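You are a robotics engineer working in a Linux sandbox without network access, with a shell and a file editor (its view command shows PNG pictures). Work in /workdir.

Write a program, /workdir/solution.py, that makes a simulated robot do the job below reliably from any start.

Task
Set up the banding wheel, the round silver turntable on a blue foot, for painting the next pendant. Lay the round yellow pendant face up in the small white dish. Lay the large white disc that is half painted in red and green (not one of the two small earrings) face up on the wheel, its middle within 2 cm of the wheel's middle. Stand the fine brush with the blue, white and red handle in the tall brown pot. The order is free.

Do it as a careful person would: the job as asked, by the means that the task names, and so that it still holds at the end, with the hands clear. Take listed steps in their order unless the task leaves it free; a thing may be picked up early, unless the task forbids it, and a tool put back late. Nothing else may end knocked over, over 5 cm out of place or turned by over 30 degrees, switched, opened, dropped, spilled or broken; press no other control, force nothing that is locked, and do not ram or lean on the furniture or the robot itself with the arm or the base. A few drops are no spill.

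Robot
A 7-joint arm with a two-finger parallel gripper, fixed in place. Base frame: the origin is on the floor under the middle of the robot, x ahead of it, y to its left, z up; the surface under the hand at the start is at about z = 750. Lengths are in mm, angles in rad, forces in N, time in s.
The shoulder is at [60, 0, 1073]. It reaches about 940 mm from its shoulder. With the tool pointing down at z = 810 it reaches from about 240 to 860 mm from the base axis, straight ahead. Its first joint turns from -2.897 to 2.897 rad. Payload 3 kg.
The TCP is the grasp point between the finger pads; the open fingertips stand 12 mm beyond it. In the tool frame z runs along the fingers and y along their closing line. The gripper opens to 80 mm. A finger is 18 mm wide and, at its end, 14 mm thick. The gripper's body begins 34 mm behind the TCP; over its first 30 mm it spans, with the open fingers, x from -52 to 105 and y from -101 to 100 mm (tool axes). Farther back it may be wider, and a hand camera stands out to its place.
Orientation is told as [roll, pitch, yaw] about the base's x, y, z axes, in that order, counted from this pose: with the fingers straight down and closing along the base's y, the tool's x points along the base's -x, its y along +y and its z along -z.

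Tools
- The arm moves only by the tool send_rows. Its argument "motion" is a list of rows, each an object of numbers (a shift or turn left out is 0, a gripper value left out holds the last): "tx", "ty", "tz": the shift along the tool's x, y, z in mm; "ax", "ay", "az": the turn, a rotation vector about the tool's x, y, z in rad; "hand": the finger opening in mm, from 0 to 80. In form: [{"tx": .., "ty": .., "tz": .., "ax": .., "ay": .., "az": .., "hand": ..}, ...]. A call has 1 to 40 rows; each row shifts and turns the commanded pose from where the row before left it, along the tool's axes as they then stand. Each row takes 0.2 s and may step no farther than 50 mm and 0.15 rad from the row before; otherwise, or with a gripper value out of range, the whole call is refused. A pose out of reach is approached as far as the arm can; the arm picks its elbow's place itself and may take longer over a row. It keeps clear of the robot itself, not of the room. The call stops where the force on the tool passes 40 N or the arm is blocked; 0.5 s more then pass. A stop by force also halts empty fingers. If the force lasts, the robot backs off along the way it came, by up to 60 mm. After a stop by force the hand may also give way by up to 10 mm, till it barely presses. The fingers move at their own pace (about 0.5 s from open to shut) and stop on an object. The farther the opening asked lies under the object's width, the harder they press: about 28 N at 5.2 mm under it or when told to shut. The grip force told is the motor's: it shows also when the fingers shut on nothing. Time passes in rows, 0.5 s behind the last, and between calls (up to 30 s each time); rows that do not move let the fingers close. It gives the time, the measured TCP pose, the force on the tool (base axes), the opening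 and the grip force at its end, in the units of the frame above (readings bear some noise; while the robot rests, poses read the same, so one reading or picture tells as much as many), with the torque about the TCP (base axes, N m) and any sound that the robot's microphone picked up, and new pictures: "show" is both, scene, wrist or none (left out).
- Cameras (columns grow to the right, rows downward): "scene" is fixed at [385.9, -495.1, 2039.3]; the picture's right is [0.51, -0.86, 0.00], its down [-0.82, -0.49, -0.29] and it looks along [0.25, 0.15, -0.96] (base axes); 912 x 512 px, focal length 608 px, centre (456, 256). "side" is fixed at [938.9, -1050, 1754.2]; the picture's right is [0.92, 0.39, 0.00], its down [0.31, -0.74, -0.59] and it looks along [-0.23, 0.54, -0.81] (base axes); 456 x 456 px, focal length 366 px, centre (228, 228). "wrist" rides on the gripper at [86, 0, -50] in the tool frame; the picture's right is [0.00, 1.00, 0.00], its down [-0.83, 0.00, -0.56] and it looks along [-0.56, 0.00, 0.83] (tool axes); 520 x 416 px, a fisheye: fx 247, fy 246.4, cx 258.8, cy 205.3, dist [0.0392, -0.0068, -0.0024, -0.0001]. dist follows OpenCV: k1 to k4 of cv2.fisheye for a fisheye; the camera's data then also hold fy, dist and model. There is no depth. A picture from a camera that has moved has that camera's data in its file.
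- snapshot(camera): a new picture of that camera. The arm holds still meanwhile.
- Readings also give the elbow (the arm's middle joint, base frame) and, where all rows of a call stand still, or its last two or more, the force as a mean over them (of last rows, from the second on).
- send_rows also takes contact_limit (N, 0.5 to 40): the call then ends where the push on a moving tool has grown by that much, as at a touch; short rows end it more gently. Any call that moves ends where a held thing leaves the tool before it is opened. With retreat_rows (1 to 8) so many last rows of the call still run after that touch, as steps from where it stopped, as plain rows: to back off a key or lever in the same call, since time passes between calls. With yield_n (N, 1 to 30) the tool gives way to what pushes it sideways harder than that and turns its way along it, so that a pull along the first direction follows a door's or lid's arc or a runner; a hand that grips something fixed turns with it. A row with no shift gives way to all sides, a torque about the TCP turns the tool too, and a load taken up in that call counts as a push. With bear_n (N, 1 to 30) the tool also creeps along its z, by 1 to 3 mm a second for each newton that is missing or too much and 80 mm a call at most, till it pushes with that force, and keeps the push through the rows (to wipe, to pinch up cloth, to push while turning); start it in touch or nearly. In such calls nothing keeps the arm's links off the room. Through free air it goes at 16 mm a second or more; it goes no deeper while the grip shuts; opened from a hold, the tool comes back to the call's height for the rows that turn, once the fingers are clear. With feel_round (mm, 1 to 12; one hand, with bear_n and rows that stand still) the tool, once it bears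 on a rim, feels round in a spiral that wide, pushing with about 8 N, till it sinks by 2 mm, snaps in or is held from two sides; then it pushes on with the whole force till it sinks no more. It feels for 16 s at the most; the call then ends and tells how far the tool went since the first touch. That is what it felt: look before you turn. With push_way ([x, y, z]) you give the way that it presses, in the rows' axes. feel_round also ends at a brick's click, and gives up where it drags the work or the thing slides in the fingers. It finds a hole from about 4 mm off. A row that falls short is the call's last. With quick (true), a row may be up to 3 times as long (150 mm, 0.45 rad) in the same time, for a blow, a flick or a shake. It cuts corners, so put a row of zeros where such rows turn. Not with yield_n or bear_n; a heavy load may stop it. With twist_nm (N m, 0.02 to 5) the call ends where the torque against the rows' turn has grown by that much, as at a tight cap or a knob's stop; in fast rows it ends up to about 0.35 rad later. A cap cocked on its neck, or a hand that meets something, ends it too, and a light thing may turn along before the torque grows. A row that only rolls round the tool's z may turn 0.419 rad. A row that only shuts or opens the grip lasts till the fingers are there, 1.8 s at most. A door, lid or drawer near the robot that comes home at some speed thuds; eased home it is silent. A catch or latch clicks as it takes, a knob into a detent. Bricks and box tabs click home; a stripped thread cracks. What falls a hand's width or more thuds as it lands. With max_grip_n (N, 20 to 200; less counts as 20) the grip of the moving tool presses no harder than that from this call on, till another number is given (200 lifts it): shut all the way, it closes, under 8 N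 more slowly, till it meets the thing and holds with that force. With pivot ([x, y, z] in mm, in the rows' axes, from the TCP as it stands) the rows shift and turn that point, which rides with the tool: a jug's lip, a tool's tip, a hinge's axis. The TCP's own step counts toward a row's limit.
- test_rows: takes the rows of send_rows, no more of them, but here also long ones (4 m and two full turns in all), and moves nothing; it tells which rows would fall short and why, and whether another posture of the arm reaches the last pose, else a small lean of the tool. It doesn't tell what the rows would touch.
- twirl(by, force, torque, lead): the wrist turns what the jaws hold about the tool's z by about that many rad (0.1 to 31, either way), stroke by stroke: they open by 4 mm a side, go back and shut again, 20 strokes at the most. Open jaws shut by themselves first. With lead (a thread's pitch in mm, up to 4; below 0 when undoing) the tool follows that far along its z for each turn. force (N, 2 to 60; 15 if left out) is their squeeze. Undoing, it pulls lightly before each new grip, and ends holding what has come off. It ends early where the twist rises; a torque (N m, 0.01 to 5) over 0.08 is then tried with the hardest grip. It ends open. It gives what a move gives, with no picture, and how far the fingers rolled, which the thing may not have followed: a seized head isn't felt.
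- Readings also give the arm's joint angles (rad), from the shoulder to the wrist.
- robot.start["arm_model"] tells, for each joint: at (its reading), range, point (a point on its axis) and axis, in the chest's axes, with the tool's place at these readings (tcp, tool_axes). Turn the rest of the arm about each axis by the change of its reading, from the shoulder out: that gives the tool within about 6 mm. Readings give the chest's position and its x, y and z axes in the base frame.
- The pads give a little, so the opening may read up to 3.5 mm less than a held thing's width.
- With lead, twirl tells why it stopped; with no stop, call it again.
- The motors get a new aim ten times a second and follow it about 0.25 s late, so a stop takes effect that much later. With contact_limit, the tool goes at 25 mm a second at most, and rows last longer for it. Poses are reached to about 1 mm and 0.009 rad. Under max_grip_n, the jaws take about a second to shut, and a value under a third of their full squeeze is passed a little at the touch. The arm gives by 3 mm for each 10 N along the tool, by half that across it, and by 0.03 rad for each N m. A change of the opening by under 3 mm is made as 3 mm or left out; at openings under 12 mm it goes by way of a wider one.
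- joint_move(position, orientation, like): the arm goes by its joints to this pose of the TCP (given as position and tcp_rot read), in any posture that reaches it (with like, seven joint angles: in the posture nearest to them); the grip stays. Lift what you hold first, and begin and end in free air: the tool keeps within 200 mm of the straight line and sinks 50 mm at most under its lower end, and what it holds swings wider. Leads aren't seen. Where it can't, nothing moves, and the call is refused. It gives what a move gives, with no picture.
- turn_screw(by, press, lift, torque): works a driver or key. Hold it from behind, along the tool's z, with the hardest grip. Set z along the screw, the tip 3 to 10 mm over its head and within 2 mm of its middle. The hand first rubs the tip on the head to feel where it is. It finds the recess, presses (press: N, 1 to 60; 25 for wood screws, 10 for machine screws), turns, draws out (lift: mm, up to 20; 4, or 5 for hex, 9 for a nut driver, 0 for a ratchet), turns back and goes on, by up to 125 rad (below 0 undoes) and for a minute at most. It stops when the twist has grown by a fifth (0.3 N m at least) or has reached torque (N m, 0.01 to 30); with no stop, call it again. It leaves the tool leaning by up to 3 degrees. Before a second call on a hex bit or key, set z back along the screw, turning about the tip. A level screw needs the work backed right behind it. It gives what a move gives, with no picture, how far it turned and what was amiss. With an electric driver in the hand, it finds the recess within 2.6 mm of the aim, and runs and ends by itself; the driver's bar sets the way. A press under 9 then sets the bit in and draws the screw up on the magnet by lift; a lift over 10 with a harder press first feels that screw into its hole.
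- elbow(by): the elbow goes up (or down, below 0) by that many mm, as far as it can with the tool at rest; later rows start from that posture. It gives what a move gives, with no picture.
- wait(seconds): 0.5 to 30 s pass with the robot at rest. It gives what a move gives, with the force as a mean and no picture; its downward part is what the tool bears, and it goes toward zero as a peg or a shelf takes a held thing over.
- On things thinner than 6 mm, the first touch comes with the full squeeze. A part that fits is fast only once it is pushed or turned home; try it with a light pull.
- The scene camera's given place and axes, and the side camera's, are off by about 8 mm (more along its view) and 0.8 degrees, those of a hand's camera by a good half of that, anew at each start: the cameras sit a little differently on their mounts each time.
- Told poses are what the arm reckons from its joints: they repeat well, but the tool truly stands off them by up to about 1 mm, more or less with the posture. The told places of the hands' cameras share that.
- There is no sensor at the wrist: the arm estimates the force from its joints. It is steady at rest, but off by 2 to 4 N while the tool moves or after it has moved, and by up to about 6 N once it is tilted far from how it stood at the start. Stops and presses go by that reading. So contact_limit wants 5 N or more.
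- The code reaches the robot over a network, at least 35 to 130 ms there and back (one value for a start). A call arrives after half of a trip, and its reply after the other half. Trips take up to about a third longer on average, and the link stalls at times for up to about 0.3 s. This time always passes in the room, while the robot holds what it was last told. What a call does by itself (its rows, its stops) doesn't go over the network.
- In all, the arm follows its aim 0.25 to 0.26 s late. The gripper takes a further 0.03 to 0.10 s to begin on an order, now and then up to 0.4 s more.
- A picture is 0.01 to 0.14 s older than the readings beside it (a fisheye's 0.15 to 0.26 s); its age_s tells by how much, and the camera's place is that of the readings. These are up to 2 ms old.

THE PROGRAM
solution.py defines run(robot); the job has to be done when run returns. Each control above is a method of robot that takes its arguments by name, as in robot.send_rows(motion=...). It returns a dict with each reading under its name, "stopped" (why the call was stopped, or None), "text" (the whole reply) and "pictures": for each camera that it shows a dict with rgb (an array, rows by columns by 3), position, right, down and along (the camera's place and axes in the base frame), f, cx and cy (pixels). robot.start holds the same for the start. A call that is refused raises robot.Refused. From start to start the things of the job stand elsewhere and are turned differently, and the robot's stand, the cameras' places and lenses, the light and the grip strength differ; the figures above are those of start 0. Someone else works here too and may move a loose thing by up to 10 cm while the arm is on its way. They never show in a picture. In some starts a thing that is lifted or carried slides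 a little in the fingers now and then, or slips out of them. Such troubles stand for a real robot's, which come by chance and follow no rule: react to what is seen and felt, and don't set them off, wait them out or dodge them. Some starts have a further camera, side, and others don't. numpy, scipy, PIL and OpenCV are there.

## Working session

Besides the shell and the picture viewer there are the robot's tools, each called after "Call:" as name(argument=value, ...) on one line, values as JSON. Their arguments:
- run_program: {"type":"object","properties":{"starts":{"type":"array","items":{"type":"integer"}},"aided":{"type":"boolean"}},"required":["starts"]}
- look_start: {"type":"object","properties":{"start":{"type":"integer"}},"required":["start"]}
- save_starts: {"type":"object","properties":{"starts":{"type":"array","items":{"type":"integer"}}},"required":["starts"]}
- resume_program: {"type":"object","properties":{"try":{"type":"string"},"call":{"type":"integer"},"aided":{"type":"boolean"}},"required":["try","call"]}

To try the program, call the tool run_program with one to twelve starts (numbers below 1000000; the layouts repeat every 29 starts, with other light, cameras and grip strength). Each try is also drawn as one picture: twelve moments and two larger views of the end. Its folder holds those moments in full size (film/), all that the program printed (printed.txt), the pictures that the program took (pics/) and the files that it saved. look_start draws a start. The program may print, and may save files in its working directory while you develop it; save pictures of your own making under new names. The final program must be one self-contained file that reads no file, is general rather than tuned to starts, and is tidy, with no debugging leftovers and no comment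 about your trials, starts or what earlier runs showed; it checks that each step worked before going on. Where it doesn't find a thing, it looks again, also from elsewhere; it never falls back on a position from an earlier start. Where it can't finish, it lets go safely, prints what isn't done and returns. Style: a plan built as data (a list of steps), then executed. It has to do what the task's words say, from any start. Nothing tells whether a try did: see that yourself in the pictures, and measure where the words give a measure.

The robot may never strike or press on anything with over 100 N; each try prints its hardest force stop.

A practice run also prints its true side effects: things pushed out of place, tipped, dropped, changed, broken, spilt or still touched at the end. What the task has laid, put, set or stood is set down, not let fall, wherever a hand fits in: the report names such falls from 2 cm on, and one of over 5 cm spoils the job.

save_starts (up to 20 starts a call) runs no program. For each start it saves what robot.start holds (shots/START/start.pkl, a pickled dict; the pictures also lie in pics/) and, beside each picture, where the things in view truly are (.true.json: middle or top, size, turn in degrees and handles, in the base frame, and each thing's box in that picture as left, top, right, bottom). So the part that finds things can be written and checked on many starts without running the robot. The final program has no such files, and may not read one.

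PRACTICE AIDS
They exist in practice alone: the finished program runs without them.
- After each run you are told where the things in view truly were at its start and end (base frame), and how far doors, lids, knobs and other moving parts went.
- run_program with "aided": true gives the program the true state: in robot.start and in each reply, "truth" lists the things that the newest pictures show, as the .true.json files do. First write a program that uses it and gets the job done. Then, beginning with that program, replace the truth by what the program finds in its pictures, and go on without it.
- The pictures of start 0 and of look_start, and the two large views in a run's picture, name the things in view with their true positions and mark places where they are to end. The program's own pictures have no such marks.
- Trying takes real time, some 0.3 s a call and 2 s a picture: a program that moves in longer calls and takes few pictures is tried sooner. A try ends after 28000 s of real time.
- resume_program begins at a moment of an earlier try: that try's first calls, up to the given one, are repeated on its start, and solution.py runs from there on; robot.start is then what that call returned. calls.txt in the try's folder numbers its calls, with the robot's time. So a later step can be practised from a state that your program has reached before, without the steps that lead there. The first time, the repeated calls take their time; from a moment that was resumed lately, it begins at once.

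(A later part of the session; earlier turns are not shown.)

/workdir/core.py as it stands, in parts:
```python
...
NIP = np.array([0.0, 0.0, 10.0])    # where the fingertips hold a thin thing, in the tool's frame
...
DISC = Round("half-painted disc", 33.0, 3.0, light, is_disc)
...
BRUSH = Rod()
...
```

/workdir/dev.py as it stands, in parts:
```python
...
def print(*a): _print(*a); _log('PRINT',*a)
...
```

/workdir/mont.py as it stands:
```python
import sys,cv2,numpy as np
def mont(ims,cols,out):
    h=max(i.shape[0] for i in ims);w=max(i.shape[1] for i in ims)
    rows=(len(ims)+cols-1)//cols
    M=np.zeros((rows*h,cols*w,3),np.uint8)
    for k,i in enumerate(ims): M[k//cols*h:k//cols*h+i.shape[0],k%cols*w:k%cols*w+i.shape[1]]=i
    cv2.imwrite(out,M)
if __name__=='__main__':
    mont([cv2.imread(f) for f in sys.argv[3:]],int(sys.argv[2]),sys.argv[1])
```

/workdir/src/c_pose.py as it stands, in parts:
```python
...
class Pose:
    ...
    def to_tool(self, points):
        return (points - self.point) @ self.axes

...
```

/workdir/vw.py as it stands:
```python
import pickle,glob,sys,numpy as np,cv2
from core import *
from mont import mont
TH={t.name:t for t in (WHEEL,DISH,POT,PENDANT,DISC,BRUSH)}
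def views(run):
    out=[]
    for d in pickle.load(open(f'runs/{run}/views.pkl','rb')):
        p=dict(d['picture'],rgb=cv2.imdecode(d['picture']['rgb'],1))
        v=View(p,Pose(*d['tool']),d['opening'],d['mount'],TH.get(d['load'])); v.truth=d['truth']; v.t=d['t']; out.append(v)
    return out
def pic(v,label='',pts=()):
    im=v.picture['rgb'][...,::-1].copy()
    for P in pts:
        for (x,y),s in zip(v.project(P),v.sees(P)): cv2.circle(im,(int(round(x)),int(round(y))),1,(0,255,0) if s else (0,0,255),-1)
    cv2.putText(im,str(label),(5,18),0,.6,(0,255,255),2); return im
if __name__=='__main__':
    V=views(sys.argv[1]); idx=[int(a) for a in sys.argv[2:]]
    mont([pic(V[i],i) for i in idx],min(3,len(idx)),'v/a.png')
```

Call:
run_program(starts=[26,1,2,3,4,5,7,8], aided=true)

```text
start 26: the program ran to its end; ended at 285 s after 121 calls; force stops 0; side effects: none; picture: runs/013_start26/film.png
truly, at the start (base frame, mm): yellow pendant middle [747.0, 199.0, 805.0], turned -67.0 degrees; mixing dish middle [786.0, -191.0, 763.0], turned 168.0 degrees; half-painted pendant middle [710.0, -314.0, 751.0], turned 59.0 degrees; banding wheel top top [730.0, 210.0, 804.0], turned -90.0 degrees; fine paint brush middle [736.0, -470.0, 753.0], turned 117.0 degrees; brush pot middle [822.0, -329.0, 797.0], turned 131.0 degrees; bangle stand middle [1123.0, -740.0, 865.0], turned -90.0 degrees; flat paint brush middle [655.0, -15.0, 754.0], turned -98.0 degrees
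truly, at the end (base frame, mm): yellow pendant middle [787.0, -191.0, 755.0], turned -64.0 degrees; mixing dish middle [786.0, -191.0, 763.0], turned 167.0 degrees; half-painted pendant middle [730.0, 210.0, 805.0], turned 90.0 degrees; banding wheel top top [730.0, 210.0, 804.0], turned -91.0 degrees; fine paint brush middle [832.0, -349.0, 835.0], turned -73.0 degrees; brush pot middle [822.0, -329.0, 797.0], turned 131.0 degrees; bangle stand middle [1123.0, -740.0, 865.0], turned -90.0 degrees; flat paint brush middle [655.0, -15.0, 754.0], turned -98.0 degrees
truly, parts that move: banding wheel turns from 0 (shut) to 360 (open) degrees: 0 at the start, -1.4 to 0 on the way, -1.4 at the end
Again (lay the half-painted disc on the wheel): the half-painted disc left the fingers

start 1: the program ran to its end; ended at 237 s after 117 calls; force stops 0; side effects: none; picture: runs/013_start1/film.png
truly, at the start (base frame, mm): yellow pendant middle [402.0, 654.0, 805.0], turned -116.0 degrees; mixing dish middle [608.0, 471.0, 763.0], turned -30.0 degrees; half-painted pendant middle [722.0, 361.0, 751.0], turned 96.0 degrees; banding wheel top top [403.0, 629.0, 804.0], turned -45.0 degrees; fine paint brush middle [888.0, 153.0, 753.0], turned 162.0 degrees; brush pot middle [603.0, 271.0, 797.0], turned 102.0 degrees; bangle stand middle [1352.0, 235.0, 865.0], turned -45.0 degrees
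truly, at the end (base frame, mm): yellow pendant middle [609.0, 471.0, 755.0], turned -132.0 degrees; mixing dish middle [609.0, 471.0, 763.0], turned -30.0 degrees; half-painted pendant middle [403.0, 629.0, 805.0], turned 102.0 degrees; banding wheel top top [403.0, 629.0, 804.0], turned -42.0 degrees; fine paint brush middle [598.0, 293.0, 835.0], turned 105.0 degrees; brush pot middle [603.0, 271.0, 797.0], turned 102.0 degrees; bangle stand middle [1352.0, 235.0, 865.0], turned -45.0 degrees
truly, parts that move: banding wheel turns from 0 (shut) to 360 (open) degrees: 0 at the start, -3.4 to 2.7 on the way, 2.7 at the end
Again (lay the yellow pendant in the dish): the yellow pendant left the fingers
Again (lay the half-painted disc on the wheel): the half-painted disc left the fingers

start 2: the program ran to its end; ended at 428 s after 231 calls; force stops 0; side effects: pendant was dropped, not set down; half-painted pendant was let fall 5 cm into its place; picture: runs/013_start2/film.png
truly, at the start (base frame, mm): yellow pendant middle [296.0, 694.0, 805.0], turned 73.0 degrees; mixing dish middle [573.0, 481.0, 763.0], turned -29.0 degrees; half-painted pendant middle [646.0, 161.0, 751.0], turned 151.0 degrees; banding wheel top top [297.0, 665.0, 804.0], turned -45.0 degrees; fine paint brush middle [782.0, 188.0, 753.0], turned 162.0 degrees; brush pot middle [617.0, 317.0, 797.0], turned 6.0 degrees; bangle stand middle [1275.0, 247.0, 865.0], turned 143.0 degrees; flat paint brush middle [403.0, 453.0, 754.0], turned -53.0 degrees; resin brush middle [426.0, 476.0, 753.0], turned -49.0 degrees
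truly, at the end (base frame, mm): yellow pendant middle [573.0, 481.0, 755.0], turned -30.0 degrees; mixing dish middle [573.0, 481.0, 763.0], turned -29.0 degrees; half-painted pendant middle [309.0, 668.0, 805.0], turned -154.0 degrees; banding wheel top top [297.0, 665.0, 804.0], turned -45.0 degrees; fine paint brush middle [611.0, 339.0, 834.0], turned 111.0 degrees; brush pot middle [617.0, 317.0, 797.0], turned 6.0 degrees; bangle stand middle [1275.0, 247.0, 865.0], turned 143.0 degrees; flat paint brush middle [403.0, 453.0, 754.0], turned -53.0 degrees; resin brush middle [426.0, 476.0, 753.0], turned -49.0 degrees
truly, parts that move: banding wheel turns from 0 (shut) to 360 (open) degrees: 0 at the start, -0.4 to 0 on the way, -0.2 at the end
Again (lay the half-painted disc on the wheel): the half-painted disc left the fingers
Again (lay the half-painted disc on the wheel): the half-painted disc is nowhere to be seen
Again (lay the half-painted disc on the wheel): the half-painted disc is nowhere to be seen
Again (lay the half-painted disc on the wheel): the half-painted disc is nowhere to be seen
Again (lay the half-painted disc on the wheel): the half-painted disc is nowhere to be seen
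Again (lay the half-painted disc on the wheel): the half-painted disc is nowhere to be seen
Not done: lay the half-painted disc on the wheel

start 3: the program ran to its end; ended at 236 s after 103 calls; force stops 0; side effects: none; picture: runs/013_start3/film.png
truly, at the start (base frame, mm): yellow pendant middle [317.0, 588.0, 805.0], turned 42.0 degrees; mixing dish middle [660.0, 391.0, 763.0], turned 2.0 degrees; half-painted pendant middle [780.0, 51.0, 751.0], turned 123.0 degrees; banding wheel top top [332.0, 629.0, 804.0], turned -45.0 degrees; fine paint brush middle [817.0, 153.0, 753.0], turned 162.0 degrees; brush pot middle [638.0, 195.0, 797.0], turned -80.0 degrees; bangle stand middle [1282.0, 236.0, 865.0], turned -45.0 degrees; banding wheel middle [332.0, 629.0, 798.0], turned to -0.0 degrees (shut 0.0, open 360.0); pencil middle [219.0, 601.0, 754.0], turned -41.0 degrees
truly, at the end (base frame, mm): yellow pendant middle [661.0, 391.0, 755.0], turned -50.0 degrees; mixing dish middle [661.0, 391.0, 763.0], turned 2.0 degrees; half-painted pendant middle [332.0, 631.0, 805.0], turned -174.0 degrees; banding wheel top top [332.0, 630.0, 804.0], turned -41.0 degrees; fine paint brush middle [633.0, 216.0, 834.0], turned 104.0 degrees; brush pot middle [638.0, 195.0, 797.0], turned -80.0 degrees; bangle stand middle [1282.0, 236.0, 865.0], turned -45.0 degrees; banding wheel middle [332.0, 630.0, 798.0], turned to 3.6 degrees (shut 0.0, open 360.0); pencil middle [219.0, 601.0, 754.0], turned -41.0 degrees
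truly, parts that move: banding wheel turns from 0 (shut) to 360 (open) degrees: -0 at the start, -0 to 3.6 on the way, 3.6 at the end

start 4: the program ran to its end; ended at 187 s after 84 calls; force stops 0; side effects: none; picture: runs/013_start4/film.png
truly, at the start (base frame, mm): yellow pendant middle [346.0, 643.0, 805.0], turned -101.0 degrees; mixing dish middle [597.0, 482.0, 763.0], turned -175.0 degrees; half-painted pendant middle [764.0, 72.0, 751.0], turned -129.0 degrees; banding wheel top top [332.0, 629.0, 804.0], turned -45.0 degrees; fine paint brush middle [818.0, 153.0, 753.0], turned 162.0 degrees; brush pot middle [580.0, 296.0, 797.0], turned -64.0 degrees; bangle stand middle [1322.0, 239.0, 865.0], turned -44.0 degrees; pencil middle [219.0, 601.0, 754.0], turned -41.0 degrees; banding wheel middle [332.0, 629.0, 798.0], turned to 0.0 degrees (shut 0.0, open 360.0); banding wheel base middle [332.0, 629.0, 768.0], turned -45.0 degrees
truly, at the end (base frame, mm): yellow pendant middle [597.0, 482.0, 755.0], turned -160.0 degrees; mixing dish middle [597.0, 482.0, 763.0], turned -175.0 degrees; half-painted pendant middle [333.0, 629.0, 805.0], turned -68.0 degrees; banding wheel top top [332.0, 629.0, 804.0], turned -46.0 degrees; fine paint brush middle [574.0, 317.0, 834.0], turned 112.0 degrees; brush pot middle [580.0, 296.0, 797.0], turned -64.0 degrees; bangle stand middle [1322.0, 239.0, 865.0], turned -44.0 degrees; pencil middle [219.0, 601.0, 754.0], turned -41.0 degrees; banding wheel middle [332.0, 629.0, 798.0], turned to -1.1 degrees (shut 0.0, open 360.0); banding wheel base middle [332.0, 629.0, 768.0], turned -45.0 degrees
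truly, parts that move: banding wheel turns from 0 (shut) to 360 (open) degrees: 0 at the start, -1.1 to 0.1 on the way, -1.1 at the end

start 5: the program ran to its end; ended at 247 s after 107 calls; force stops 0; side effects: none; picture: runs/013_start5/film.png
truly, at the start (base frame, mm): yellow pendant middle [288.0, 646.0, 805.0], turned 128.0 degrees; mixing dish middle [574.0, 507.0, 763.0], turned 3.0 degrees; half-painted pendant middle [503.0, 339.0, 751.0], turned -4.0 degrees; banding wheel top top [297.0, 665.0, 804.0], turned -45.0 degrees; fine paint brush middle [782.0, 188.0, 753.0], turned 162.0 degrees; brush pot middle [691.0, 307.0, 797.0], turned 105.0 degrees; bangle stand middle [1283.0, 282.0, 865.0], turned 122.0 degrees; flat paint brush middle [403.0, 453.0, 754.0], turned -53.0 degrees; banding wheel middle [297.0, 665.0, 798.0], turned to -0.0 degrees (shut 0.0, open 360.0); resin brush middle [426.0, 476.0, 753.0], turned -49.0 degrees; pencil middle [184.0, 636.0, 754.0], turned -41.0 degrees; banding wheel base middle [297.0, 665.0, 768.0], turned -45.0 degrees
truly, at the end (base frame, mm): yellow pendant middle [575.0, 507.0, 755.0], turned 51.0 degrees; mixing dish middle [575.0, 506.0, 763.0], turned 3.0 degrees; half-painted pendant middle [298.0, 664.0, 805.0], turned 29.0 degrees; banding wheel top top [297.0, 665.0, 804.0], turned -44.0 degrees; fine paint brush middle [697.0, 403.0, 835.0], turned 113.0 degrees; brush pot middle [703.0, 381.0, 797.0], turned 106.0 degrees; bangle stand middle [1283.0, 282.0, 865.0], turned 122.0 degrees; flat paint brush middle [403.0, 453.0, 754.0], turned -53.0 degrees; banding wheel middle [297.0, 665.0, 798.0], turned to 1.2 degrees (shut 0.0, open 360.0); resin brush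 middle [426.0, 476.0, 753.0], turned -49.0 degrees; pencil middle [184.0, 636.0, 754.0], turned -41.0 degrees; banding wheel base middle [297.0, 665.0, 768.0], turned -45.0 degrees
truly, parts that move: banding wheel turns from 0 (shut) to 360 (open) degrees: -0 at the start, -0 to 1.7 on the way, 1.2 at the end

start 7: the program ran to its end; ended at 577 s after 250 calls; force stops 0; side effects: none; picture: runs/013_start7/film.png
truly, at the start (base frame, mm): yellow pendant middle [300.0, 699.0, 805.0], turned 56.0 degrees; mixing dish middle [628.0, 417.0, 763.0], turned -84.0 degrees; half-painted pendant middle [551.0, 275.0, 751.0], turned -116.0 degrees; banding wheel top top [297.0, 665.0, 804.0], turned -45.0 degrees; fine paint brush middle [782.0, 188.0, 753.0], turned 162.0 degrees; brush pot middle [732.0, 326.0, 797.0], turned -67.0 degrees; bangle stand middle [1246.0, 271.0, 865.0], turned -45.0 degrees
truly, at the end (base frame, mm): yellow pendant middle [629.0, 417.0, 755.0], turned -22.0 degrees; mixing dish middle [629.0, 417.0, 763.0], turned -84.0 degrees; half-painted pendant middle [296.0, 666.0, 805.0], turned -72.0 degrees; banding wheel top top [297.0, 665.0, 804.0], turned -40.0 degrees; fine paint brush middle [730.0, 348.0, 835.0], turned 105.0 degrees; brush pot middle [732.0, 326.0, 797.0], turned -67.0 degrees; bangle stand middle [1246.0, 271.0, 865.0], turned -45.0 degrees
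truly, parts that move: banding wheel turns from 0 (shut) to 360 (open) degrees: 0 at the start, 0 to 4.6 on the way, 4.6 at the end
Again (stand the fine brush in the pot): the fine brush left the fingers
Again (stand the fine brush in the pot): the brush could not be stood in the pot
Again (stand the fine brush in the pot): the brush could not be stood in the pot
Again (stand the fine brush in the pot): the fine brush left the fingers
Again (stand the fine brush in the pot): the fine brush left the fingers

start 8: the program ran to its end; ended at 273 s after 126 calls; force stops 0; side effects: none; picture: runs/013_start8/film.png
truly, at the start (base frame, mm): yellow pendant middle [608.0, 197.0, 805.0], turned -75.0 degrees; mixing dish middle [668.0, 0.0, 763.0], turned -170.0 degrees; half-painted pendant middle [527.0, -446.0, 751.0], turned -135.0 degrees; banding wheel top top [630.0, 210.0, 804.0], turned -90.0 degrees; fine paint brush middle [636.0, -470.0, 753.0], turned 117.0 degrees; brush pot middle [693.0, -125.0, 797.0], turned 105.0 degrees; bangle stand middle [1048.0, -777.0, 865.0], turned -75.0 degrees; flat paint brush middle [555.0, -15.0, 754.0], turned -98.0 degrees; resin brush middle [588.0, -15.0, 753.0], turned -94.0 degrees
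truly, at the end (base frame, mm): yellow pendant middle [668.0, 0.0, 755.0], turned -138.0 degrees; mixing dish middle [668.0, 0.0, 763.0], turned -170.0 degrees; half-painted pendant middle [630.0, 210.0, 805.0], turned -70.0 degrees; banding wheel top top [630.0, 210.0, 804.0], turned -91.0 degrees; fine paint brush middle [697.0, -103.0, 835.0], turned 72.0 degrees; brush pot middle [693.0, -125.0, 797.0], turned 105.0 degrees; bangle stand middle [1048.0, -777.0, 865.0], turned -75.0 degrees; flat paint brush middle [555.0, -15.0, 754.0], turned -98.0 degrees; resin brush middle [588.0, -15.0, 753.0], turned -94.0 degrees
truly, parts that move: banding wheel turns from 0 (shut) to 360 (open) degrees: -0 at the start, -2.6 to -0 on the way, -0.7 at the end
Again (lay the half-painted disc on the wheel): the half-painted disc left the fingers
Again (lay the half-painted disc on the wheel): the half-painted disc has moved
Again (stand the fine brush in the pot): the fine brush left the fingers
```

```bash
cd /workdir; for d in runs/011_start17 runs/013_start{26,1,2,7,8}; do echo $d; grep -v "LOOK\|spot\|CHOOSE\|droop\|there" $d/log.txt | grep -B3 "left the fingers" | cut -c1-190 | sed 's/  */ /g'; done; python3 - <<'E'
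from vw import *
V=views('013_start2'); L=[i for i,v in enumerate(V) if v.load is DISC]; print(L,[(i,v.t) for i,v in enumerate(V)][12:22])
E
```

```text
runs/011_start17
 t 36.9 13 guard [331.1 594.8 816. ] [26. 0.] w 74.1 0.4 F [-1.4, 0.8, 1.3] stopped in row 13: touch 
 t 38.5 3 [331.2 594.9 816.3] [26. -0.] w 54.6 40.6 F [-1.8, 3.1, 0.0] 
 t 42.9 20 [547.7 449.5 875.2] [34. 0.] w 0.0 31.7 F [-0.6, 1.7, 1.2] stopped in row 18: the held thing left the tool; the command 
PRINT Again (lay the yellow pendant in the dish): the yellow pendant left the fingers
runs/013_start26
 t 87.3 13 guard [ 710.8 -314.2 762.8] [51. 0.] w 80.1 0.1 F [0.2, 0.3, 3.1] stopped in row 12: touch 
 t 89.0 3 [ 710.9 -313.4 762.9] [51. 0.] w 64.4 38.9 F [0.2, 0.1, 2.2] 
 t 91.7 31 [ 713.1 -256.7 877.4] [50. 0.] w 54.3 0.0 F [-1.1, 1.2, -0.1] stopped in row 11: the held thing left the tool; the command 
PRINT Again (lay the half-painted disc on the wheel): the half-painted disc left the fingers
runs/013_start1
 t 40.4 13 guard [401.6 655. 816.7] [120. 0.] w 74.0 0.1 F [-0.2, 0.0, -0.3] stopped in row 13: touch 
 t 41.8 3 [401.2 654.9 816.9] [120. 0.] w 54.4 41.6 F [-0.5, -1.6, -0.4] 
 t 45.0 27 [464.2 597.9 876.5] [93. -0.] w 0.0 32.4 F [-0.6, -0.8, -0.8] stopped in row 13: the held thing left the tool; the command 
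PRINT Again (lay the yellow pendant in the dish): the yellow pendant left the fingers
--
 t 106.8 3 [721.5 362.9 762.9] [60. 0.] w 64.4 41.8 F [0.6, -0.5, -0.3] 
 t 112.7 26 [400.9 630.6 876.9] [34. 0.] w 64.4 42.1 F [0.0, -0.4, -0.4] 
 t 116.1 22 guard [401.2 630.6 826. ] [34. -0.] w 0.0 0.1 F [-0.5, 0.3, -0.2] stopped in row 11: the held thing left the tool; the command 
PRINT Again (lay the half-painted disc on the wheel): the half-painted disc left the fingers
runs/013_start2
 t 86.9 13 guard [645.2 161.4 762.9] [34. 0.] w 79.6 0.1 F [-0.2, 0.9, 2.1] stopped in row 13: touch 
 t 88.3 3 [645.2 161.3 762.8] [34. 0.] w 64.7 28.1 F [0.2, 1.0, 1.5] 
 t 95.8 34 [295.8 664.7 877.7] [34. 0.] w 14.7 0.1 F [-1.7, 0.2, 2.1] stopped in row 34: the held thing left the tool; the command 
PRINT Again (lay the half-painted disc on the wheel): the half-painted disc left the fingers
runs/013_start7
 t 191.6 3 [744.2 115.3 763.2] [ 30. -11.] w 3.2 40.4 F [0.7, -1.8, 0.6] 
 t 197.1 24 [ 699.9 308.5 1020.6] [0. 0.] w 3.2 40.4 F [-1.1, -0.7, 0.3] 
 t 204.0 40 [ 570.1 253.9 1024.1] [-69. 51.] w 0.0 30.6 F [-2.0, -0.6, 1.4] stopped in row 25: the held thing left the tool; the command 
PRINT Again (stand the fine brush in the pot): the fine brush left the fingers
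--
 t 409.9 3 [422.5 367.9 763.5] [-84. -12.] w 3.5 40.3 F [0.8, 1.4, 0.2] 
 t 415.9 27 [ 698.8 308.3 1023. ] [-0. -0.] w 3.5 39.7 F [-0.6, -0.3, -0.2] 
 t 423.6 40 [ 570.1 254.6 1023.2] [-89. 65.] w 0.0 29.3 F [0.4, -1.9, 1.7] stopped in row 29: the held thing left the tool; the command 
PRINT Again (stand the fine brush in the pot): the fine brush left the fingers
--
 t 461.4 3 [476.2 359.8 763.3] [-90. -11.] w 3.5 40.1 F [0.6, 0.3, -0.4] 
 t 468.1 29 [ 698.8 308.7 1021.3] [-0. 0.] w 3.5 39.7 F [-1.6, 0.1, -0.5] 
 t 475.4 40 [ 570.3 254.2 1024.2] [-79. 58.] w 0.0 30.7 F [-0.1, -2.3, 0.0] stopped in row 27: the held thing left the tool; the command 
PRINT Again (stand the fine brush in the pot): the fine brush left the fingers
runs/013_start8
 t 85.9 13 guard [ 527.3 -447.3 762.8] [35. 0.] w 80.0 0.1 F [-0.3, 0.3, 2.8] stopped in row 13: touch 
 t 87.4 3 [ 527.3 -447.4 762.8] [35. 0.] w 64.7 20.5 F [-0.2, -0.4, 1.7] 
 t 90.5 36 [ 541.8 -350. 876.6] [36. 0.] w 3.0 0.1 F [-0.9, -1.5, 0.6] stopped in row 13: the held thing left the tool; the command 
PRINT Again (lay the half-painted disc on the wheel): the half-painted disc left the fingers
--
 t 192.9 13 guard [ 612.6 -423.6 764.2] [-26. -11.] w 16.6 0.0 F [-3.4, 3.2, 8.7] stopped in row 13: touch 
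 t 194.1 3 [ 612.7 -423.6 764.3] [-26. -11.] w 3.5 20.8 F [-0.7, -0.5, 2.6] 
 t 195.3 28 [ 612.4 -423. 831.2] [-26. -12.] w 0.0 16.5 F [-1.0, -1.1, 0.8] stopped in row 4: the held thing left the tool; the commande 
PRINT Again (stand the fine brush in the pot): the fine brush left the fingers
[] [(12, 76.1), (13, 83.7), (14, 99.7), (15, 110.8), (16, 114.1), (17, 117.5), (18, 120.7), (19, 124.0), (20, 127.5), (21, 130.9)]
```

```bash
cd /workdir; awk '/t 191.6/{f=1} f' runs/013_start7/log.txt | grep -v "spot\|guard.*touch$" | cut -c1-125 | sed 's/  */ /g; s/F \[.*\]//' | grep -v "w 79\|w 80" | head -64;  python3 - <<'E'
from vw import *
for i,v in enumerate(views('013_start7')):
    t=v.truth.get('fine paint brush')
    if v.load is BRUSH and t:
        c=v.tool.to_tool(np.array(t['centre']))-NIP; print(i,np.round([np.arctan2(c[2],-c[0]),np.linalg.norm(c)],2),end=' ')
V=views('013_start2'); W=views('013_start7')
L=[i for i,v in enumerate(W) if v.load is BRUSH]
mont([pic(V[14],14),pic(V[15],15)]+[pic(W[i],i) for i in L[3:7]],3,'v/a.png')
E
```

```text
 t 191.6 3 [744.2 115.3 763.2] [ 30. -11.] w 3.2 40.4  
 t 197.1 24 [ 699.9 308.5 1020.6] [0. 0.] w 3.2 40.4  
LOOK 25
 brush_droop 0.2
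CHOOSE the pot cost 1.9 rank 0 [729. 328. 903.] [-95. 70.] stretch 672 
 t 204.0 40 [ 570.1 253.9 1024.1] [-69. 51.] w 0.0 30.6  stopped in row 25: the held thing left the to
PRINT Again (stand the fine brush in the pot): the fine brush left the fingers
LOOK 26
LOOK 27
LOOK 28
LOOK 29
CHOOSE the brush cost 0.3 rank 0 [452. 344. 764.] [-78. -11.] stretch 440 (0.0, 52, -0.2, False)
 t 230.8 1 [451.1 343. 878.4] [-78. -12.] w 16.5 0.2  
 t 234.6 16 guard [452.4 345.6 798.6] [-78. -12.] w 16.5 0.1  
LOOK 30
 t 239.1 13 guard [451.3 343.5 763.4] [-78. -12.] w 16.8 0.3  stopped in row 13: touch 
 t 240.3 3 [451.7 343.9 763.9] [-78. -12.] w 3.2 40.3  
 t 246.3 27 [ 698. 305.8 1020.9] [-1. -1.] w 3.2 39.9  
LOOK 31
 brush_droop 0.2
CHOOSE the pot cost 1.9 rank 0 [726. 327. 903.] [-95. 70.] stretch 670 
 t 256.5 40 [ 719.7 331.3 1023.2] [-96. 70.] w 3.2 39.3  
 t 257.4 1 [ 724.6 333.7 1024.4] [-96. 70.] w 3.2 40.0  
LOOK 32
 brush_droop 0.336
CHOOSE the pot cost 0.2 rank 0 [726. 328. 904.] [-95. 62.] stretch 665 
 t 260.3 5 [ 723.3 334.5 1024.7] [-96. 62.] w 3.2 39.8  
LOOK 33
 brush_droop 0.2
CHOOSE the pot cost 1.9 rank 0 [726. 327. 903.] [-95. 70.] stretch 670 
 t 263.2 5 [ 723.9 334.6 1023.7] [-95. 70.] w 3.2 40.2  
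LOOK 34
 brush_droop 0.353
CHOOSE the pot cost 0.2 rank 0 [726. 328. 904.] [-95. 61.] stretch 664 
 t 266.1 5 [ 723.7 333.7 1025.1] [-95. 61.] w 3.2 39.9  
LOOK 35
 brush_droop 0.2
CHOOSE the pot cost 1.9 rank 0 [726. 327. 903.] [-95. 70.] stretch 670 
 t 269.3 5 [ 723.7 334.4 1023.9] [-95. 70.] w 3.2 40.1  
LOOK 36
 brush_droop 0.336
CHOOSE the pot cost 0.2 rank 0 [726. 328. 904.] [-95. 62.] stretch 665 
 t 272.2 5 [ 723.8 334.7 1025. ] [-96. 62.] w 3.2 39.6  
LOOK 37
 brush_droop 0.2
PRINT Again (stand the fine brush in the pot): the brush could not be stood in the pot
 t 277.4 17 [ 450.9 342.2 1022.2] [-78. -12.] w 3.2 40.0  
 t 286.0 40 guard [450.8 343.2 825.1] [-78. -12.] w 3.2 40.2  
 t 290.2 19 guard [451.3 343.9 763.9] [-78. -12.] w 3.2 39.3  stopped in row 18: touch 
 t 291.3 1 [451.3 343.9 763.9] [-78. -12.] w 17.1 0.1  
 t 294.1 11 [451.5 343.7 878.3] [-78. -12.] w 17.1 0.2  
LOOK 38
LOOK 39
LOOK 40
CHOOSE the brush cost 0.3 rank 0 [454. 342. 764.] [-78. -11.] stretch 441 (0.0, 52, -0.2, False)
 t 317.9 1 [453.5 342.3 878.2] [-78. -11.] w 17.1 0.1  
 t 321.8 16 guard [454.6 341.6 798.1] [-78. -11.] w 17.1 0.1  
LOOK 41
 t 326.4 13 guard [454.2 342.2 763.5] [-78. -12.] w 17.1 0.0  stopped in row 13: touch 
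 t 327.8 3 [454.2 342.2 763.5] [-79. -12.] w 3.5 39.9  
 t 333.8 27 [ 696.7 308.8 1022.2] [0. 0.] w 3.5 39.9  
LOOK 42
 brush_droop 1.135
CHOOSE the pot cost 0.1 rank 0 [726. 334. 909.] [-95. 16.] stretch 655 
25 [ 0.21 48.36] 31 [ 0.23 49.49] 32 [ 0.26 49.14] 33 [ 0.28 49.  ] 34 [ 0.27 48.54] 35 [ 0.26 48.48] 36 [ 0.27 48.51] 37 [ 0.27 48.56] 42 [ 1.09 47.4 ] 43 [ 1.12 46.81] 44 [ 1.13 48.4 ] 45 [ 1.13 46.64] 46 [ 1.13 48.47] 47 [ 1.13 47.4 ] 48 [ 1.13 47.08] 53 [ 0.22 46.22] 59 [ 0.18 47.99] 65 [ 0.23 49.65] 66 [ 0.25 51.8 ] 67 [ 0.26 52.32] 68 [ 0.24 52.07] 69 [ 0.24 52.55] 70 [ 0.26 51.96] 
```

View /workdir/v/a.png

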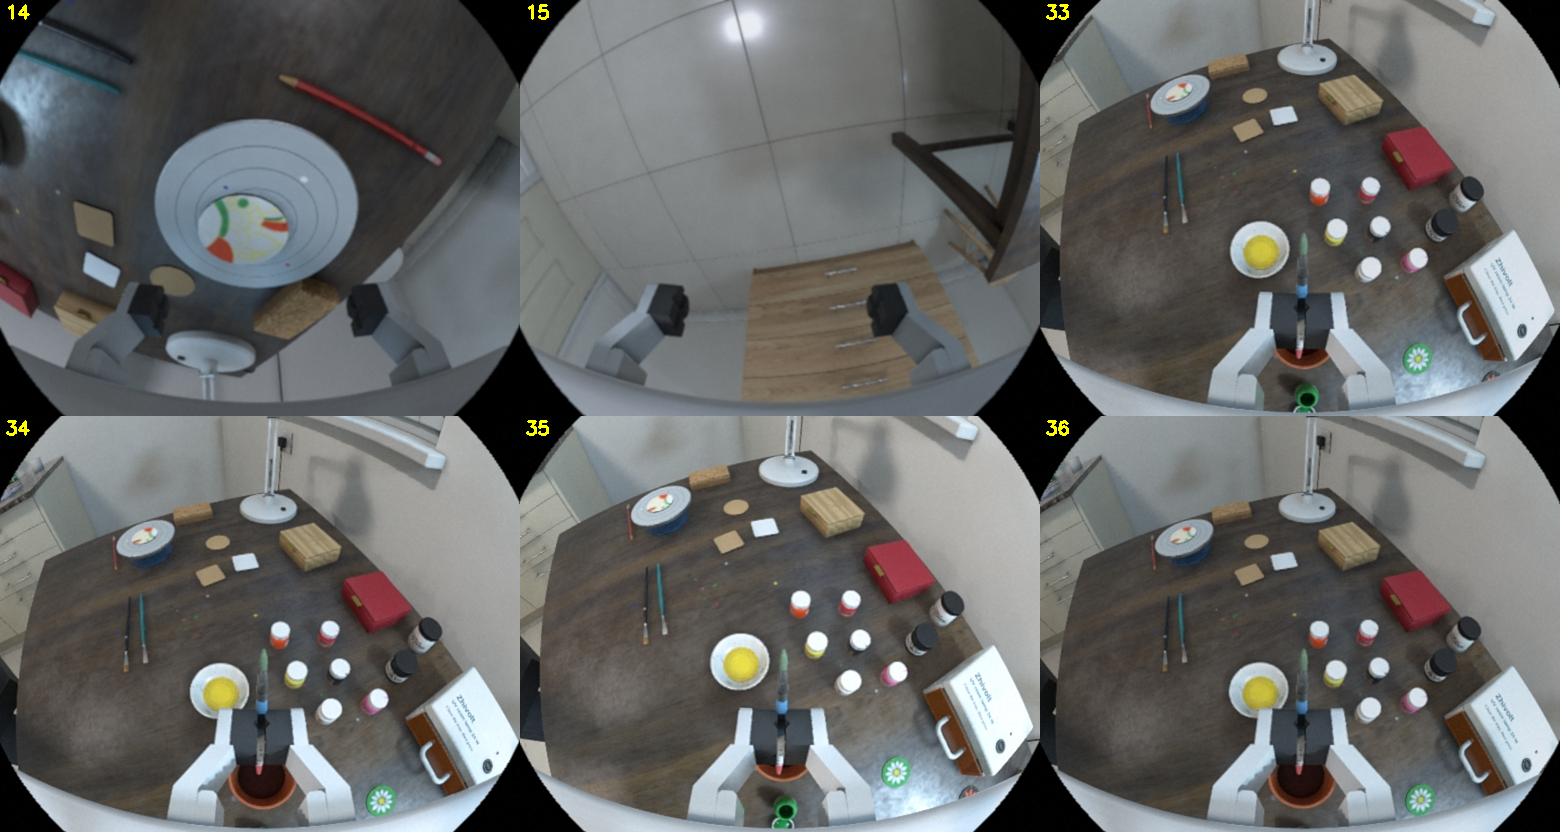

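```bash
cd /workdir && cat mk.sh && wc -l src/* && cat src/a_head.py src/c_pose.py src/b_vision.py
```

```text
cat src/a_head.py src/c_pose.py src/b_vision.py $(ls src/[d-y]_*.py 2>/dev/null) > core.py
if [ "$1" = dev ]; then cat core.py dev.py > solution.py; fi
if [ "$1" = final ]; then cp core.py solution.py; fi
   54 src/a_head.py
  280 src/b_vision.py
   45 src/c_pose.py
  140 src/d_brush.py
   24 src/e_clutter.py
  128 src/f_arm.py
  161 src/g_bench.py
  270 src/h_job.py
 1102 total
"""Sets up the banding wheel for the next pendant.

The yellow pendant goes into the white dish, the half-painted disc onto the middle of the wheel, and the
fine brush, bristles up, into the brown pot. Lengths are in mm, angles in rad, positions in the base frame.
"""
from dataclasses import dataclass
from functools import cached_property
from typing import Callable

import cv2
import numpy as np
from scipy.optimize import least_squares
from scipy.spatial.transform import Rotation

TABLE = 750.0
SHOULDER = np.array([60.0, 0.0, 1073.0])
UP = np.array([0.0, 0.0, 1.0])
NIP = np.array([0.0, 0.0, 10.0])    # where the fingertips hold a thin thing, in the tool's frame


class Trouble(Exception):
    """Something did not go as expected; the step is begun anew."""


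# ---------------------------------------------------------------------------------------------- geometry

def heading(angle):
    """Level unit vector(s) at that angle from the base's x."""
    angle = np.asarray(angle, float)
    return np.stack([np.cos(angle), np.sin(angle), np.zeros_like(angle)], -1)


def angle_of(vector):
    return float(np.arctan2(vector[1], vector[0]))


def wrap(angle, low=-np.pi):
    return (angle - low) % (2 * np.pi) + low


def at_height(point, z):
    return np.array([point[0], point[1], z], float)


def apart(a, b):
    """Level distance between two points."""
    return float(np.hypot(a[0] - b[0], a[1] - b[1]))


def bearing(point):
    """Direction of a point as seen from the shoulder."""
    return angle_of(point - SHOULDER)


@dataclass(frozen=True)
class Pose:
    """A pose of the tool. At yaw 0 the camera is on the robot's side of the hand; tilt above 0 raises it."""
    point: np.ndarray
    yaw: float
    tilt: float = 0.0
    roll: float = 0.0

    @property
    def angles(self):
        return np.array([self.yaw, self.tilt, self.roll])

    @cached_property
    def axes(self):
        return Rotation.from_euler("ZYX", [self.yaw, np.pi + self.tilt, self.roll]).as_matrix()

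    def to_base(self, points):
        return self.point + np.asarray(points) @ self.axes.T

    def to_tool(self, points):
        return (points - self.point) @ self.axes

    def shifted(self, shift):
        return Pose(self.point + shift, *self.angles)

    def raised_to(self, z):
        return self.shifted(UP * (z - self.point[2]))

    def toward(self, other, share):
        return Pose(self.point + share * (other.point - self.point),
                    *(self.angles + share * (other.angles - self.angles)))

    def drawn_in(self, reach):
        """This pose, moved toward the robot till it is no farther out than reach."""
        return self.shifted(-heading(bearing(self.point)) * max(0.0, apart(self.point, SHOULDER) - reach))

    def is_near(self, other):
        return np.linalg.norm(self.point - other.point) < 4 and np.abs(self.axes - other.axes).max() < 0.02

    @staticmethod
    def from_axes(point, axes):
        yaw, tilt, roll = Rotation.from_matrix(np.diag([-1.0, 1.0, -1.0]) @ axes).as_euler("ZYX")
        return Pose(np.array(point, float), -yaw, tilt, roll)


# ----------------------------------------------------------------------------------------------- pictures

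class View:
    """A picture with its camera. A wrist picture also knows the hand and its load, which hide part of it."""

    def __init__(self, picture, tool=None, opening=80.0, mount_error=np.zeros(6), load=None):
        self.picture, self.tool, self.opening, self.load = picture, tool, opening, load
        self.origin = np.array(picture["position"], float)
        self.axes = np.array([picture["right"], picture["down"], picture["along"]], float).T
        if tool is not None:
            self.origin = self.origin + tool.axes @ mount_error[:3]
            self.axes = Rotation.from_rotvec(tool.axes @ mount_error[3:]).as_matrix() @ self.axes
        self.focus = np.array([picture["f"], picture.get("fy", picture["f"])])
        self.centre = np.array([picture["cx"], picture["cy"]])
        self.fisheye = picture.get("model") == "fisheye"

    @cached_property
    def rgb(self):
        """The picture with its colour cast taken out and its middling grey at 100."""
        rgb = self.picture["rgb"].astype(np.float32)
        plain = rgb[::4, ::4].reshape(-1, 3)
        return rgb * (100 / np.median(plain[plain.sum(1) > 45], 0))

    def bend(self, angle):
        return angle * np.polyval([*self.picture["dist"][::-1], 1.0], angle ** 2)

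    def project(self, points):
        local = (points - self.origin) @ self.axes
        across, depth = local[..., :2], local[..., 2:]
        if not self.fisheye:
            return self.centre + self.focus * across / np.maximum(depth, 1.0)
        off = np.linalg.norm(across, axis=-1, keepdims=True) + 1e-9
        return self.centre + self.focus * self.bend(np.minimum(np.arctan2(off, depth), 1.5)) * across / off

    def on_level(self, pixels, z):
        """Where the rays through these pixels meet the level z."""
        across = (pixels - self.centre) / self.focus
        if self.fisheye:
            off = np.linalg.norm(across, axis=-1, keepdims=True) + 1e-9
            angles = np.linspace(0, 1.4, 300)
            across = across / off * np.tan(np.interp(off, self.bend(angles), angles))
        rays = across @ self.axes[:, :2].T + self.axes[:, 2]
        return self.origin + rays * (z - self.origin[2]) / rays[..., 2:]

    def sample(self, points, image=None):
        pixels = self.project(points).astype(np.float32)
        grid = pixels.reshape(-1, pixels.shape[-2], 2)
        values = cv2.remap(self.rgb if image is None else image, grid, None, cv2.INTER_LINEAR,
                           borderMode=cv2.BORDER_REPLICATE)
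        return values.reshape(points.shape[:-1] + values.shape[2:])

    def sees(self, points):
        """Which points lie in the picture and are not hidden by the hand."""
        pixels = self.project(points)
        seen = ((pixels > 2) & (pixels < np.array(self.picture["rgb"].shape[1::-1]) - 3)).all(-1)
        if self.tool is None:
            return seen
        seen &= np.linalg.norm((pixels - self.centre) / self.focus, axis=-1) < 1.08
        eye = self.tool.to_tool(self.origin)
        rays = self.tool.to_tool(points) - eye
        for x in (10.0, -10.0):
            crossing = eye + rays * (x - eye[0]) / np.minimum(rays[..., :1], -1e-3)
            beyond_pad, z = np.abs(crossing[..., 1]) - self.opening / 2, crossing[..., 2]
            seen &= ~((z < 15) & (beyond_pad > np.where(z < -6, 2 - z / 2, -2)) & (beyond_pad < 32))
        if isinstance(self.load, Round):
            crossing = eye + rays * (NIP[2] - eye[2]) / np.maximum(rays[..., 2:], 1e-3)
            seen &= np.linalg.norm(crossing[..., :2], axis=-1) > self.load.radius + 6
        return seen & ~behind_gripper(rays)


def behind_gripper(rays):
    """Which rays from the wrist camera (in the tool's axes) end on the gripper's body."""
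    return rays[..., 2] < -0.29 * rays[..., 0]


def level_grid(centre, half, step):
    """A square of points on the level of centre, indexed [x, y]."""
    offsets = np.arange(-half, half + step / 2, step)
    return centre + np.stack([*np.meshgrid(offsets, offsets, indexing="ij"), np.zeros((len(offsets),) * 2)], -1)


def tint(rgb, strong, weak):
    """By what share the weakest of the strong channels stands over the strongest of the weak ones."""
    return (rgb[..., strong].min(-1) - rgb[..., weak].max(-1)) / (rgb.max(-1) + 25)


def red(rgb):
    return tint(rgb, [0], [1, 2])


def green(rgb):
    return tint(rgb, [1], [0, 2])


def blue(rgb):
    return tint(rgb, [2], [0])


def yellow(rgb):
    return tint(rgb, [0, 1], [2])


def light(rgb):
    return 0.5 * np.log((rgb.max(-1) + 25) / 125)


def off_grey(rgb):
    """How far a colour is toward green or purple, which neither the wood nor a tint of the light makes."""
    return np.abs(rgb @ [0.5, -1.0, 0.5]) / (rgb.max(-1) + 25)


def pale(rgb):
    """White or silver; against the brown table it comes out somewhat blue."""
    return (light(rgb) > 0) & (off_grey(rgb) < 0.1) & (blue(rgb) > -0.12) & (blue(rgb) < 0.48)


# ------------------------------------------------------------------------------------------- round things

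@dataclass(frozen=True)
class Round:
    """A round thing: its size, what sets it off against its ground, and a test of the colours on its top."""
    name: str
    radius: float
    height: float
    stands_out: Callable
    looks_right: Callable
    wall: float = 0.0
    foot_radius: float = 0.0

    @property
    def opening(self):
        return min(80.0, 2 * self.radius + 18)

    @property
    def grip_widths(self):
        return 2 * self.radius - 4.5, 2 * self.radius + 2

    def footprint(self, sighting, margin):
        return sighting.centre + (self.radius + margin) * AROUND

    def find(self, view, around, half):
        return find_round(view, self, around, half)


def is_wheel(rgb, ring):
    return np.mean(pale(rgb[ring > 0.5])) > 0.6


def is_dish(rgb, ring):
    return np.mean(pale(rgb[ring > 0.75])) > 0.6


def is_pot(rgb, ring):
    wall = rgb[ring > 0.8]
    return (np.median(red(wall)) > 0.17 and np.median(yellow(wall)) > 0.02
            and np.percentile(light(rgb), 15) < -0.1)


def is_pendant(rgb, ring):
    return np.mean((yellow(rgb) > 0.38) & (np.abs(tint(rgb, [0], [1])) < 0.25)) > 0.7


def is_disc(rgb, ring):
    white = np.median(rgb.reshape(-1, 3), 0)
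    paint = rgb * (200 / white)
    return pale(white) and 0.04 < np.mean(red(paint) > 0.2) < 0.3 and 0.015 < np.mean(green(paint) > 0.05) < 0.3


WHEEL = Round("banding wheel", 75.0, 54.0, light, is_wheel)
DISH = Round("white dish", 44.0, 26.0, light, is_dish)
POT = Round("brown pot", 36.0, 95.0, red, is_pot, wall=95.0, foot_radius=33.0)
PENDANT = Round("yellow pendant", 28.0, 3.0, yellow, is_pendant)
DISC = Round("half-painted disc", 33.0, 3.0, light, is_disc)
FLOOR = 4.0    # height of the floor inside the dish and the pot
AROUND = heading(np.linspace(0, 2 * np.pi, 72, endpoint=False))


@dataclass
class Sighting:
    """Where a thing was seen: the middle of its top (or of the brush), and how well the picture fitted."""
    centre: np.ndarray
    quality: float
    edge: np.ndarray = None
    along: np.ndarray = None


def outline(view, thing, centre):
    """The thing's silhouette, drawn on the level of its top: one point for each direction AROUND."""
    rim = centre + thing.radius * AROUND
    if not thing.wall:
        return rim
    drop = view.origin[2] - centre[2]
    foot = centre - thing.wall * UP + thing.foot_radius * AROUND
    foot = view.origin + (foot - view.origin) * drop / (drop + thing.wall)
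    return np.where((((foot - rim) * AROUND).sum(1) > 0)[:, None], foot, rim)


def fit_round(view, thing, centre):
    """Fits the thing's silhouette to the edges in the picture, starting from centre."""
    blur = max(1.0, np.linalg.norm(centre - view.origin) / view.focus[0])
    swell = 0.0
    for reach in (8.0, 5.0, 3.0):
        offsets = np.arange(-reach - 2 * blur, reach + 2 * blur, blur / 3)
        line = outline(view, thing, centre)
        points = line[:, None] + AROUND[:, None] * (offsets + swell)[:, None]
        profile = cv2.GaussianBlur(thing.stands_out(view.sample(points)), (7, 1), 1.2)
        fall = profile[:, :-6] - profile[:, 6:]
        place = offsets[3:-3][fall.argmax(1)] + swell
        seen = view.sees(points[:, [0, -1]]).all(1)
        sharp = seen & (fall.max(1) > 0.05)
        if sharp.sum() < 20:
            return None
        model = np.c_[AROUND[:, :2], np.ones(len(AROUND))]
        shift = least_squares(lambda s: [*(model[sharp] @ s - place[sharp]), *[0.15 * s[2]] * 20],
                              [0, 0, swell], loss="cauchy", f_scale=0.6 * blur).x
        centre, swell = centre + [shift[0], shift[1], 0], shift[2]
    fits = sharp & (np.abs(model @ shift - place) < 0.5 + 0.7 * blur)
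    rings = np.sqrt(np.linspace(0.02, 0.85, 14))
    top = centre + AROUND[:, None] * (rings * (thing.radius + swell))[:, None]
    top_seen = view.sees(top)
    if (abs(swell) > 0.09 * thing.radius + 0.5 * blur or fits.sum() < max(26, 0.6 * seen.sum())
            or not thing.looks_right(view.sample(top)[top_seen], np.broadcast_to(rings, top.shape[:2])[top_seen])):
        return None
    quality = fits.mean() - abs(swell) / thing.radius
    return Sighting(centre, quality, edge=view.project((line + AROUND * place[:, None])[fits]))


def find_round(view, thing, around, half):
    """All sightings of the thing within half of around, which lies on the level of its top; the best first."""
    step = 2.0 if half < 250 else 3.0
    grid = level_grid(around, half + thing.radius, step)
    score = cv2.GaussianBlur(thing.stands_out(view.sample(grid)), (0, 0), 0.7)
    score[~view.sees(grid)] = np.nan
    pad = int(thing.radius / step) + 6
    score = np.pad(score, pad, constant_values=np.nan)

    def shifted(offset):
        i, j = pad + np.rint(offset[:2] / step).astype(int)
        return score[i:i + grid.shape[0], j:j + grid.shape[1]]

    gap = 3 + 0.04 * thing.radius
    votes = sum(np.nan_to_num(np.clip(shifted(way * (thing.radius - gap)) - shifted(way * (thing.radius + gap)),
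                                      -0.05, 0.12)) for way in AROUND[::2]) / (36 * 0.12)
    votes = cv2.GaussianBlur(votes, (0, 0), 1.0)
    found = []
    for _ in range(12):
        peak = np.unravel_index(votes.argmax(), votes.shape)
        if votes[peak] < 0.25:
            break
        found.append(fit_round(view, thing, grid[peak]))
        votes[np.linalg.norm(grid - grid[peak], axis=-1) < 0.7 * thing.radius] = 0
    return sorted(filter(None, found), key=lambda sighting: -sighting.quality)


def rim_is_there(view, thing, centre):
    """Whether what a close view shows of a pale rim is where it should be."""
    across = centre + AROUND[:, None] * (thing.radius + np.array([-4.0, -2.5, -1.0, 0.5, 8.0]))[:, None]
    shade = light(view.sample(across))[view.sees(across).all(1)]
    return len(shade) < 5 or np.mean(shade[:, :-1].max(1) - shade[:, -1] > 0.05) > 0.55


def pot_is_there(view, centre):
    """Whether what shows of the pot's mouth past the fingers is brown or dark."""
    mouth = centre + AROUND[:, None] * np.arange(9, 31, 3)[:, None]
    rgb = view.sample(mouth)[view.sees(mouth) & (np.abs(view.tool.to_tool(mouth)[..., 1]) > 6)]
    return len(rgb) < 5 or np.mean((red(rgb) > 0.2) | (light(rgb) < -0.4)) > 0.7


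def fit_mount(views, edges, centre):
    """The wrist camera's mounting error that makes the wheel's edge one and the same circle in all views."""
    def misfit(unknown):
        middle = centre + [*unknown[6:], 0]
        off = [np.linalg.norm(View(view.picture, view.tool, mount_error=unknown[:6]).on_level(edge, centre[2])
                              - middle, axis=1) - WHEEL.radius for view, edge in zip(views, edges)]
        return np.concatenate([*off, unknown[:3] / 10, unknown[3:6] / 0.01])

    fit = least_squares(misfit, np.zeros(8), loss="soft_l1", x_scale=[1, 1, 1, 0.01, 0.01, 0.01, 1, 1])
    return fit.x[:6], centre + [*fit.x[6:], 0], float(np.sqrt(np.mean(fit.fun[:-6] ** 2)))
```

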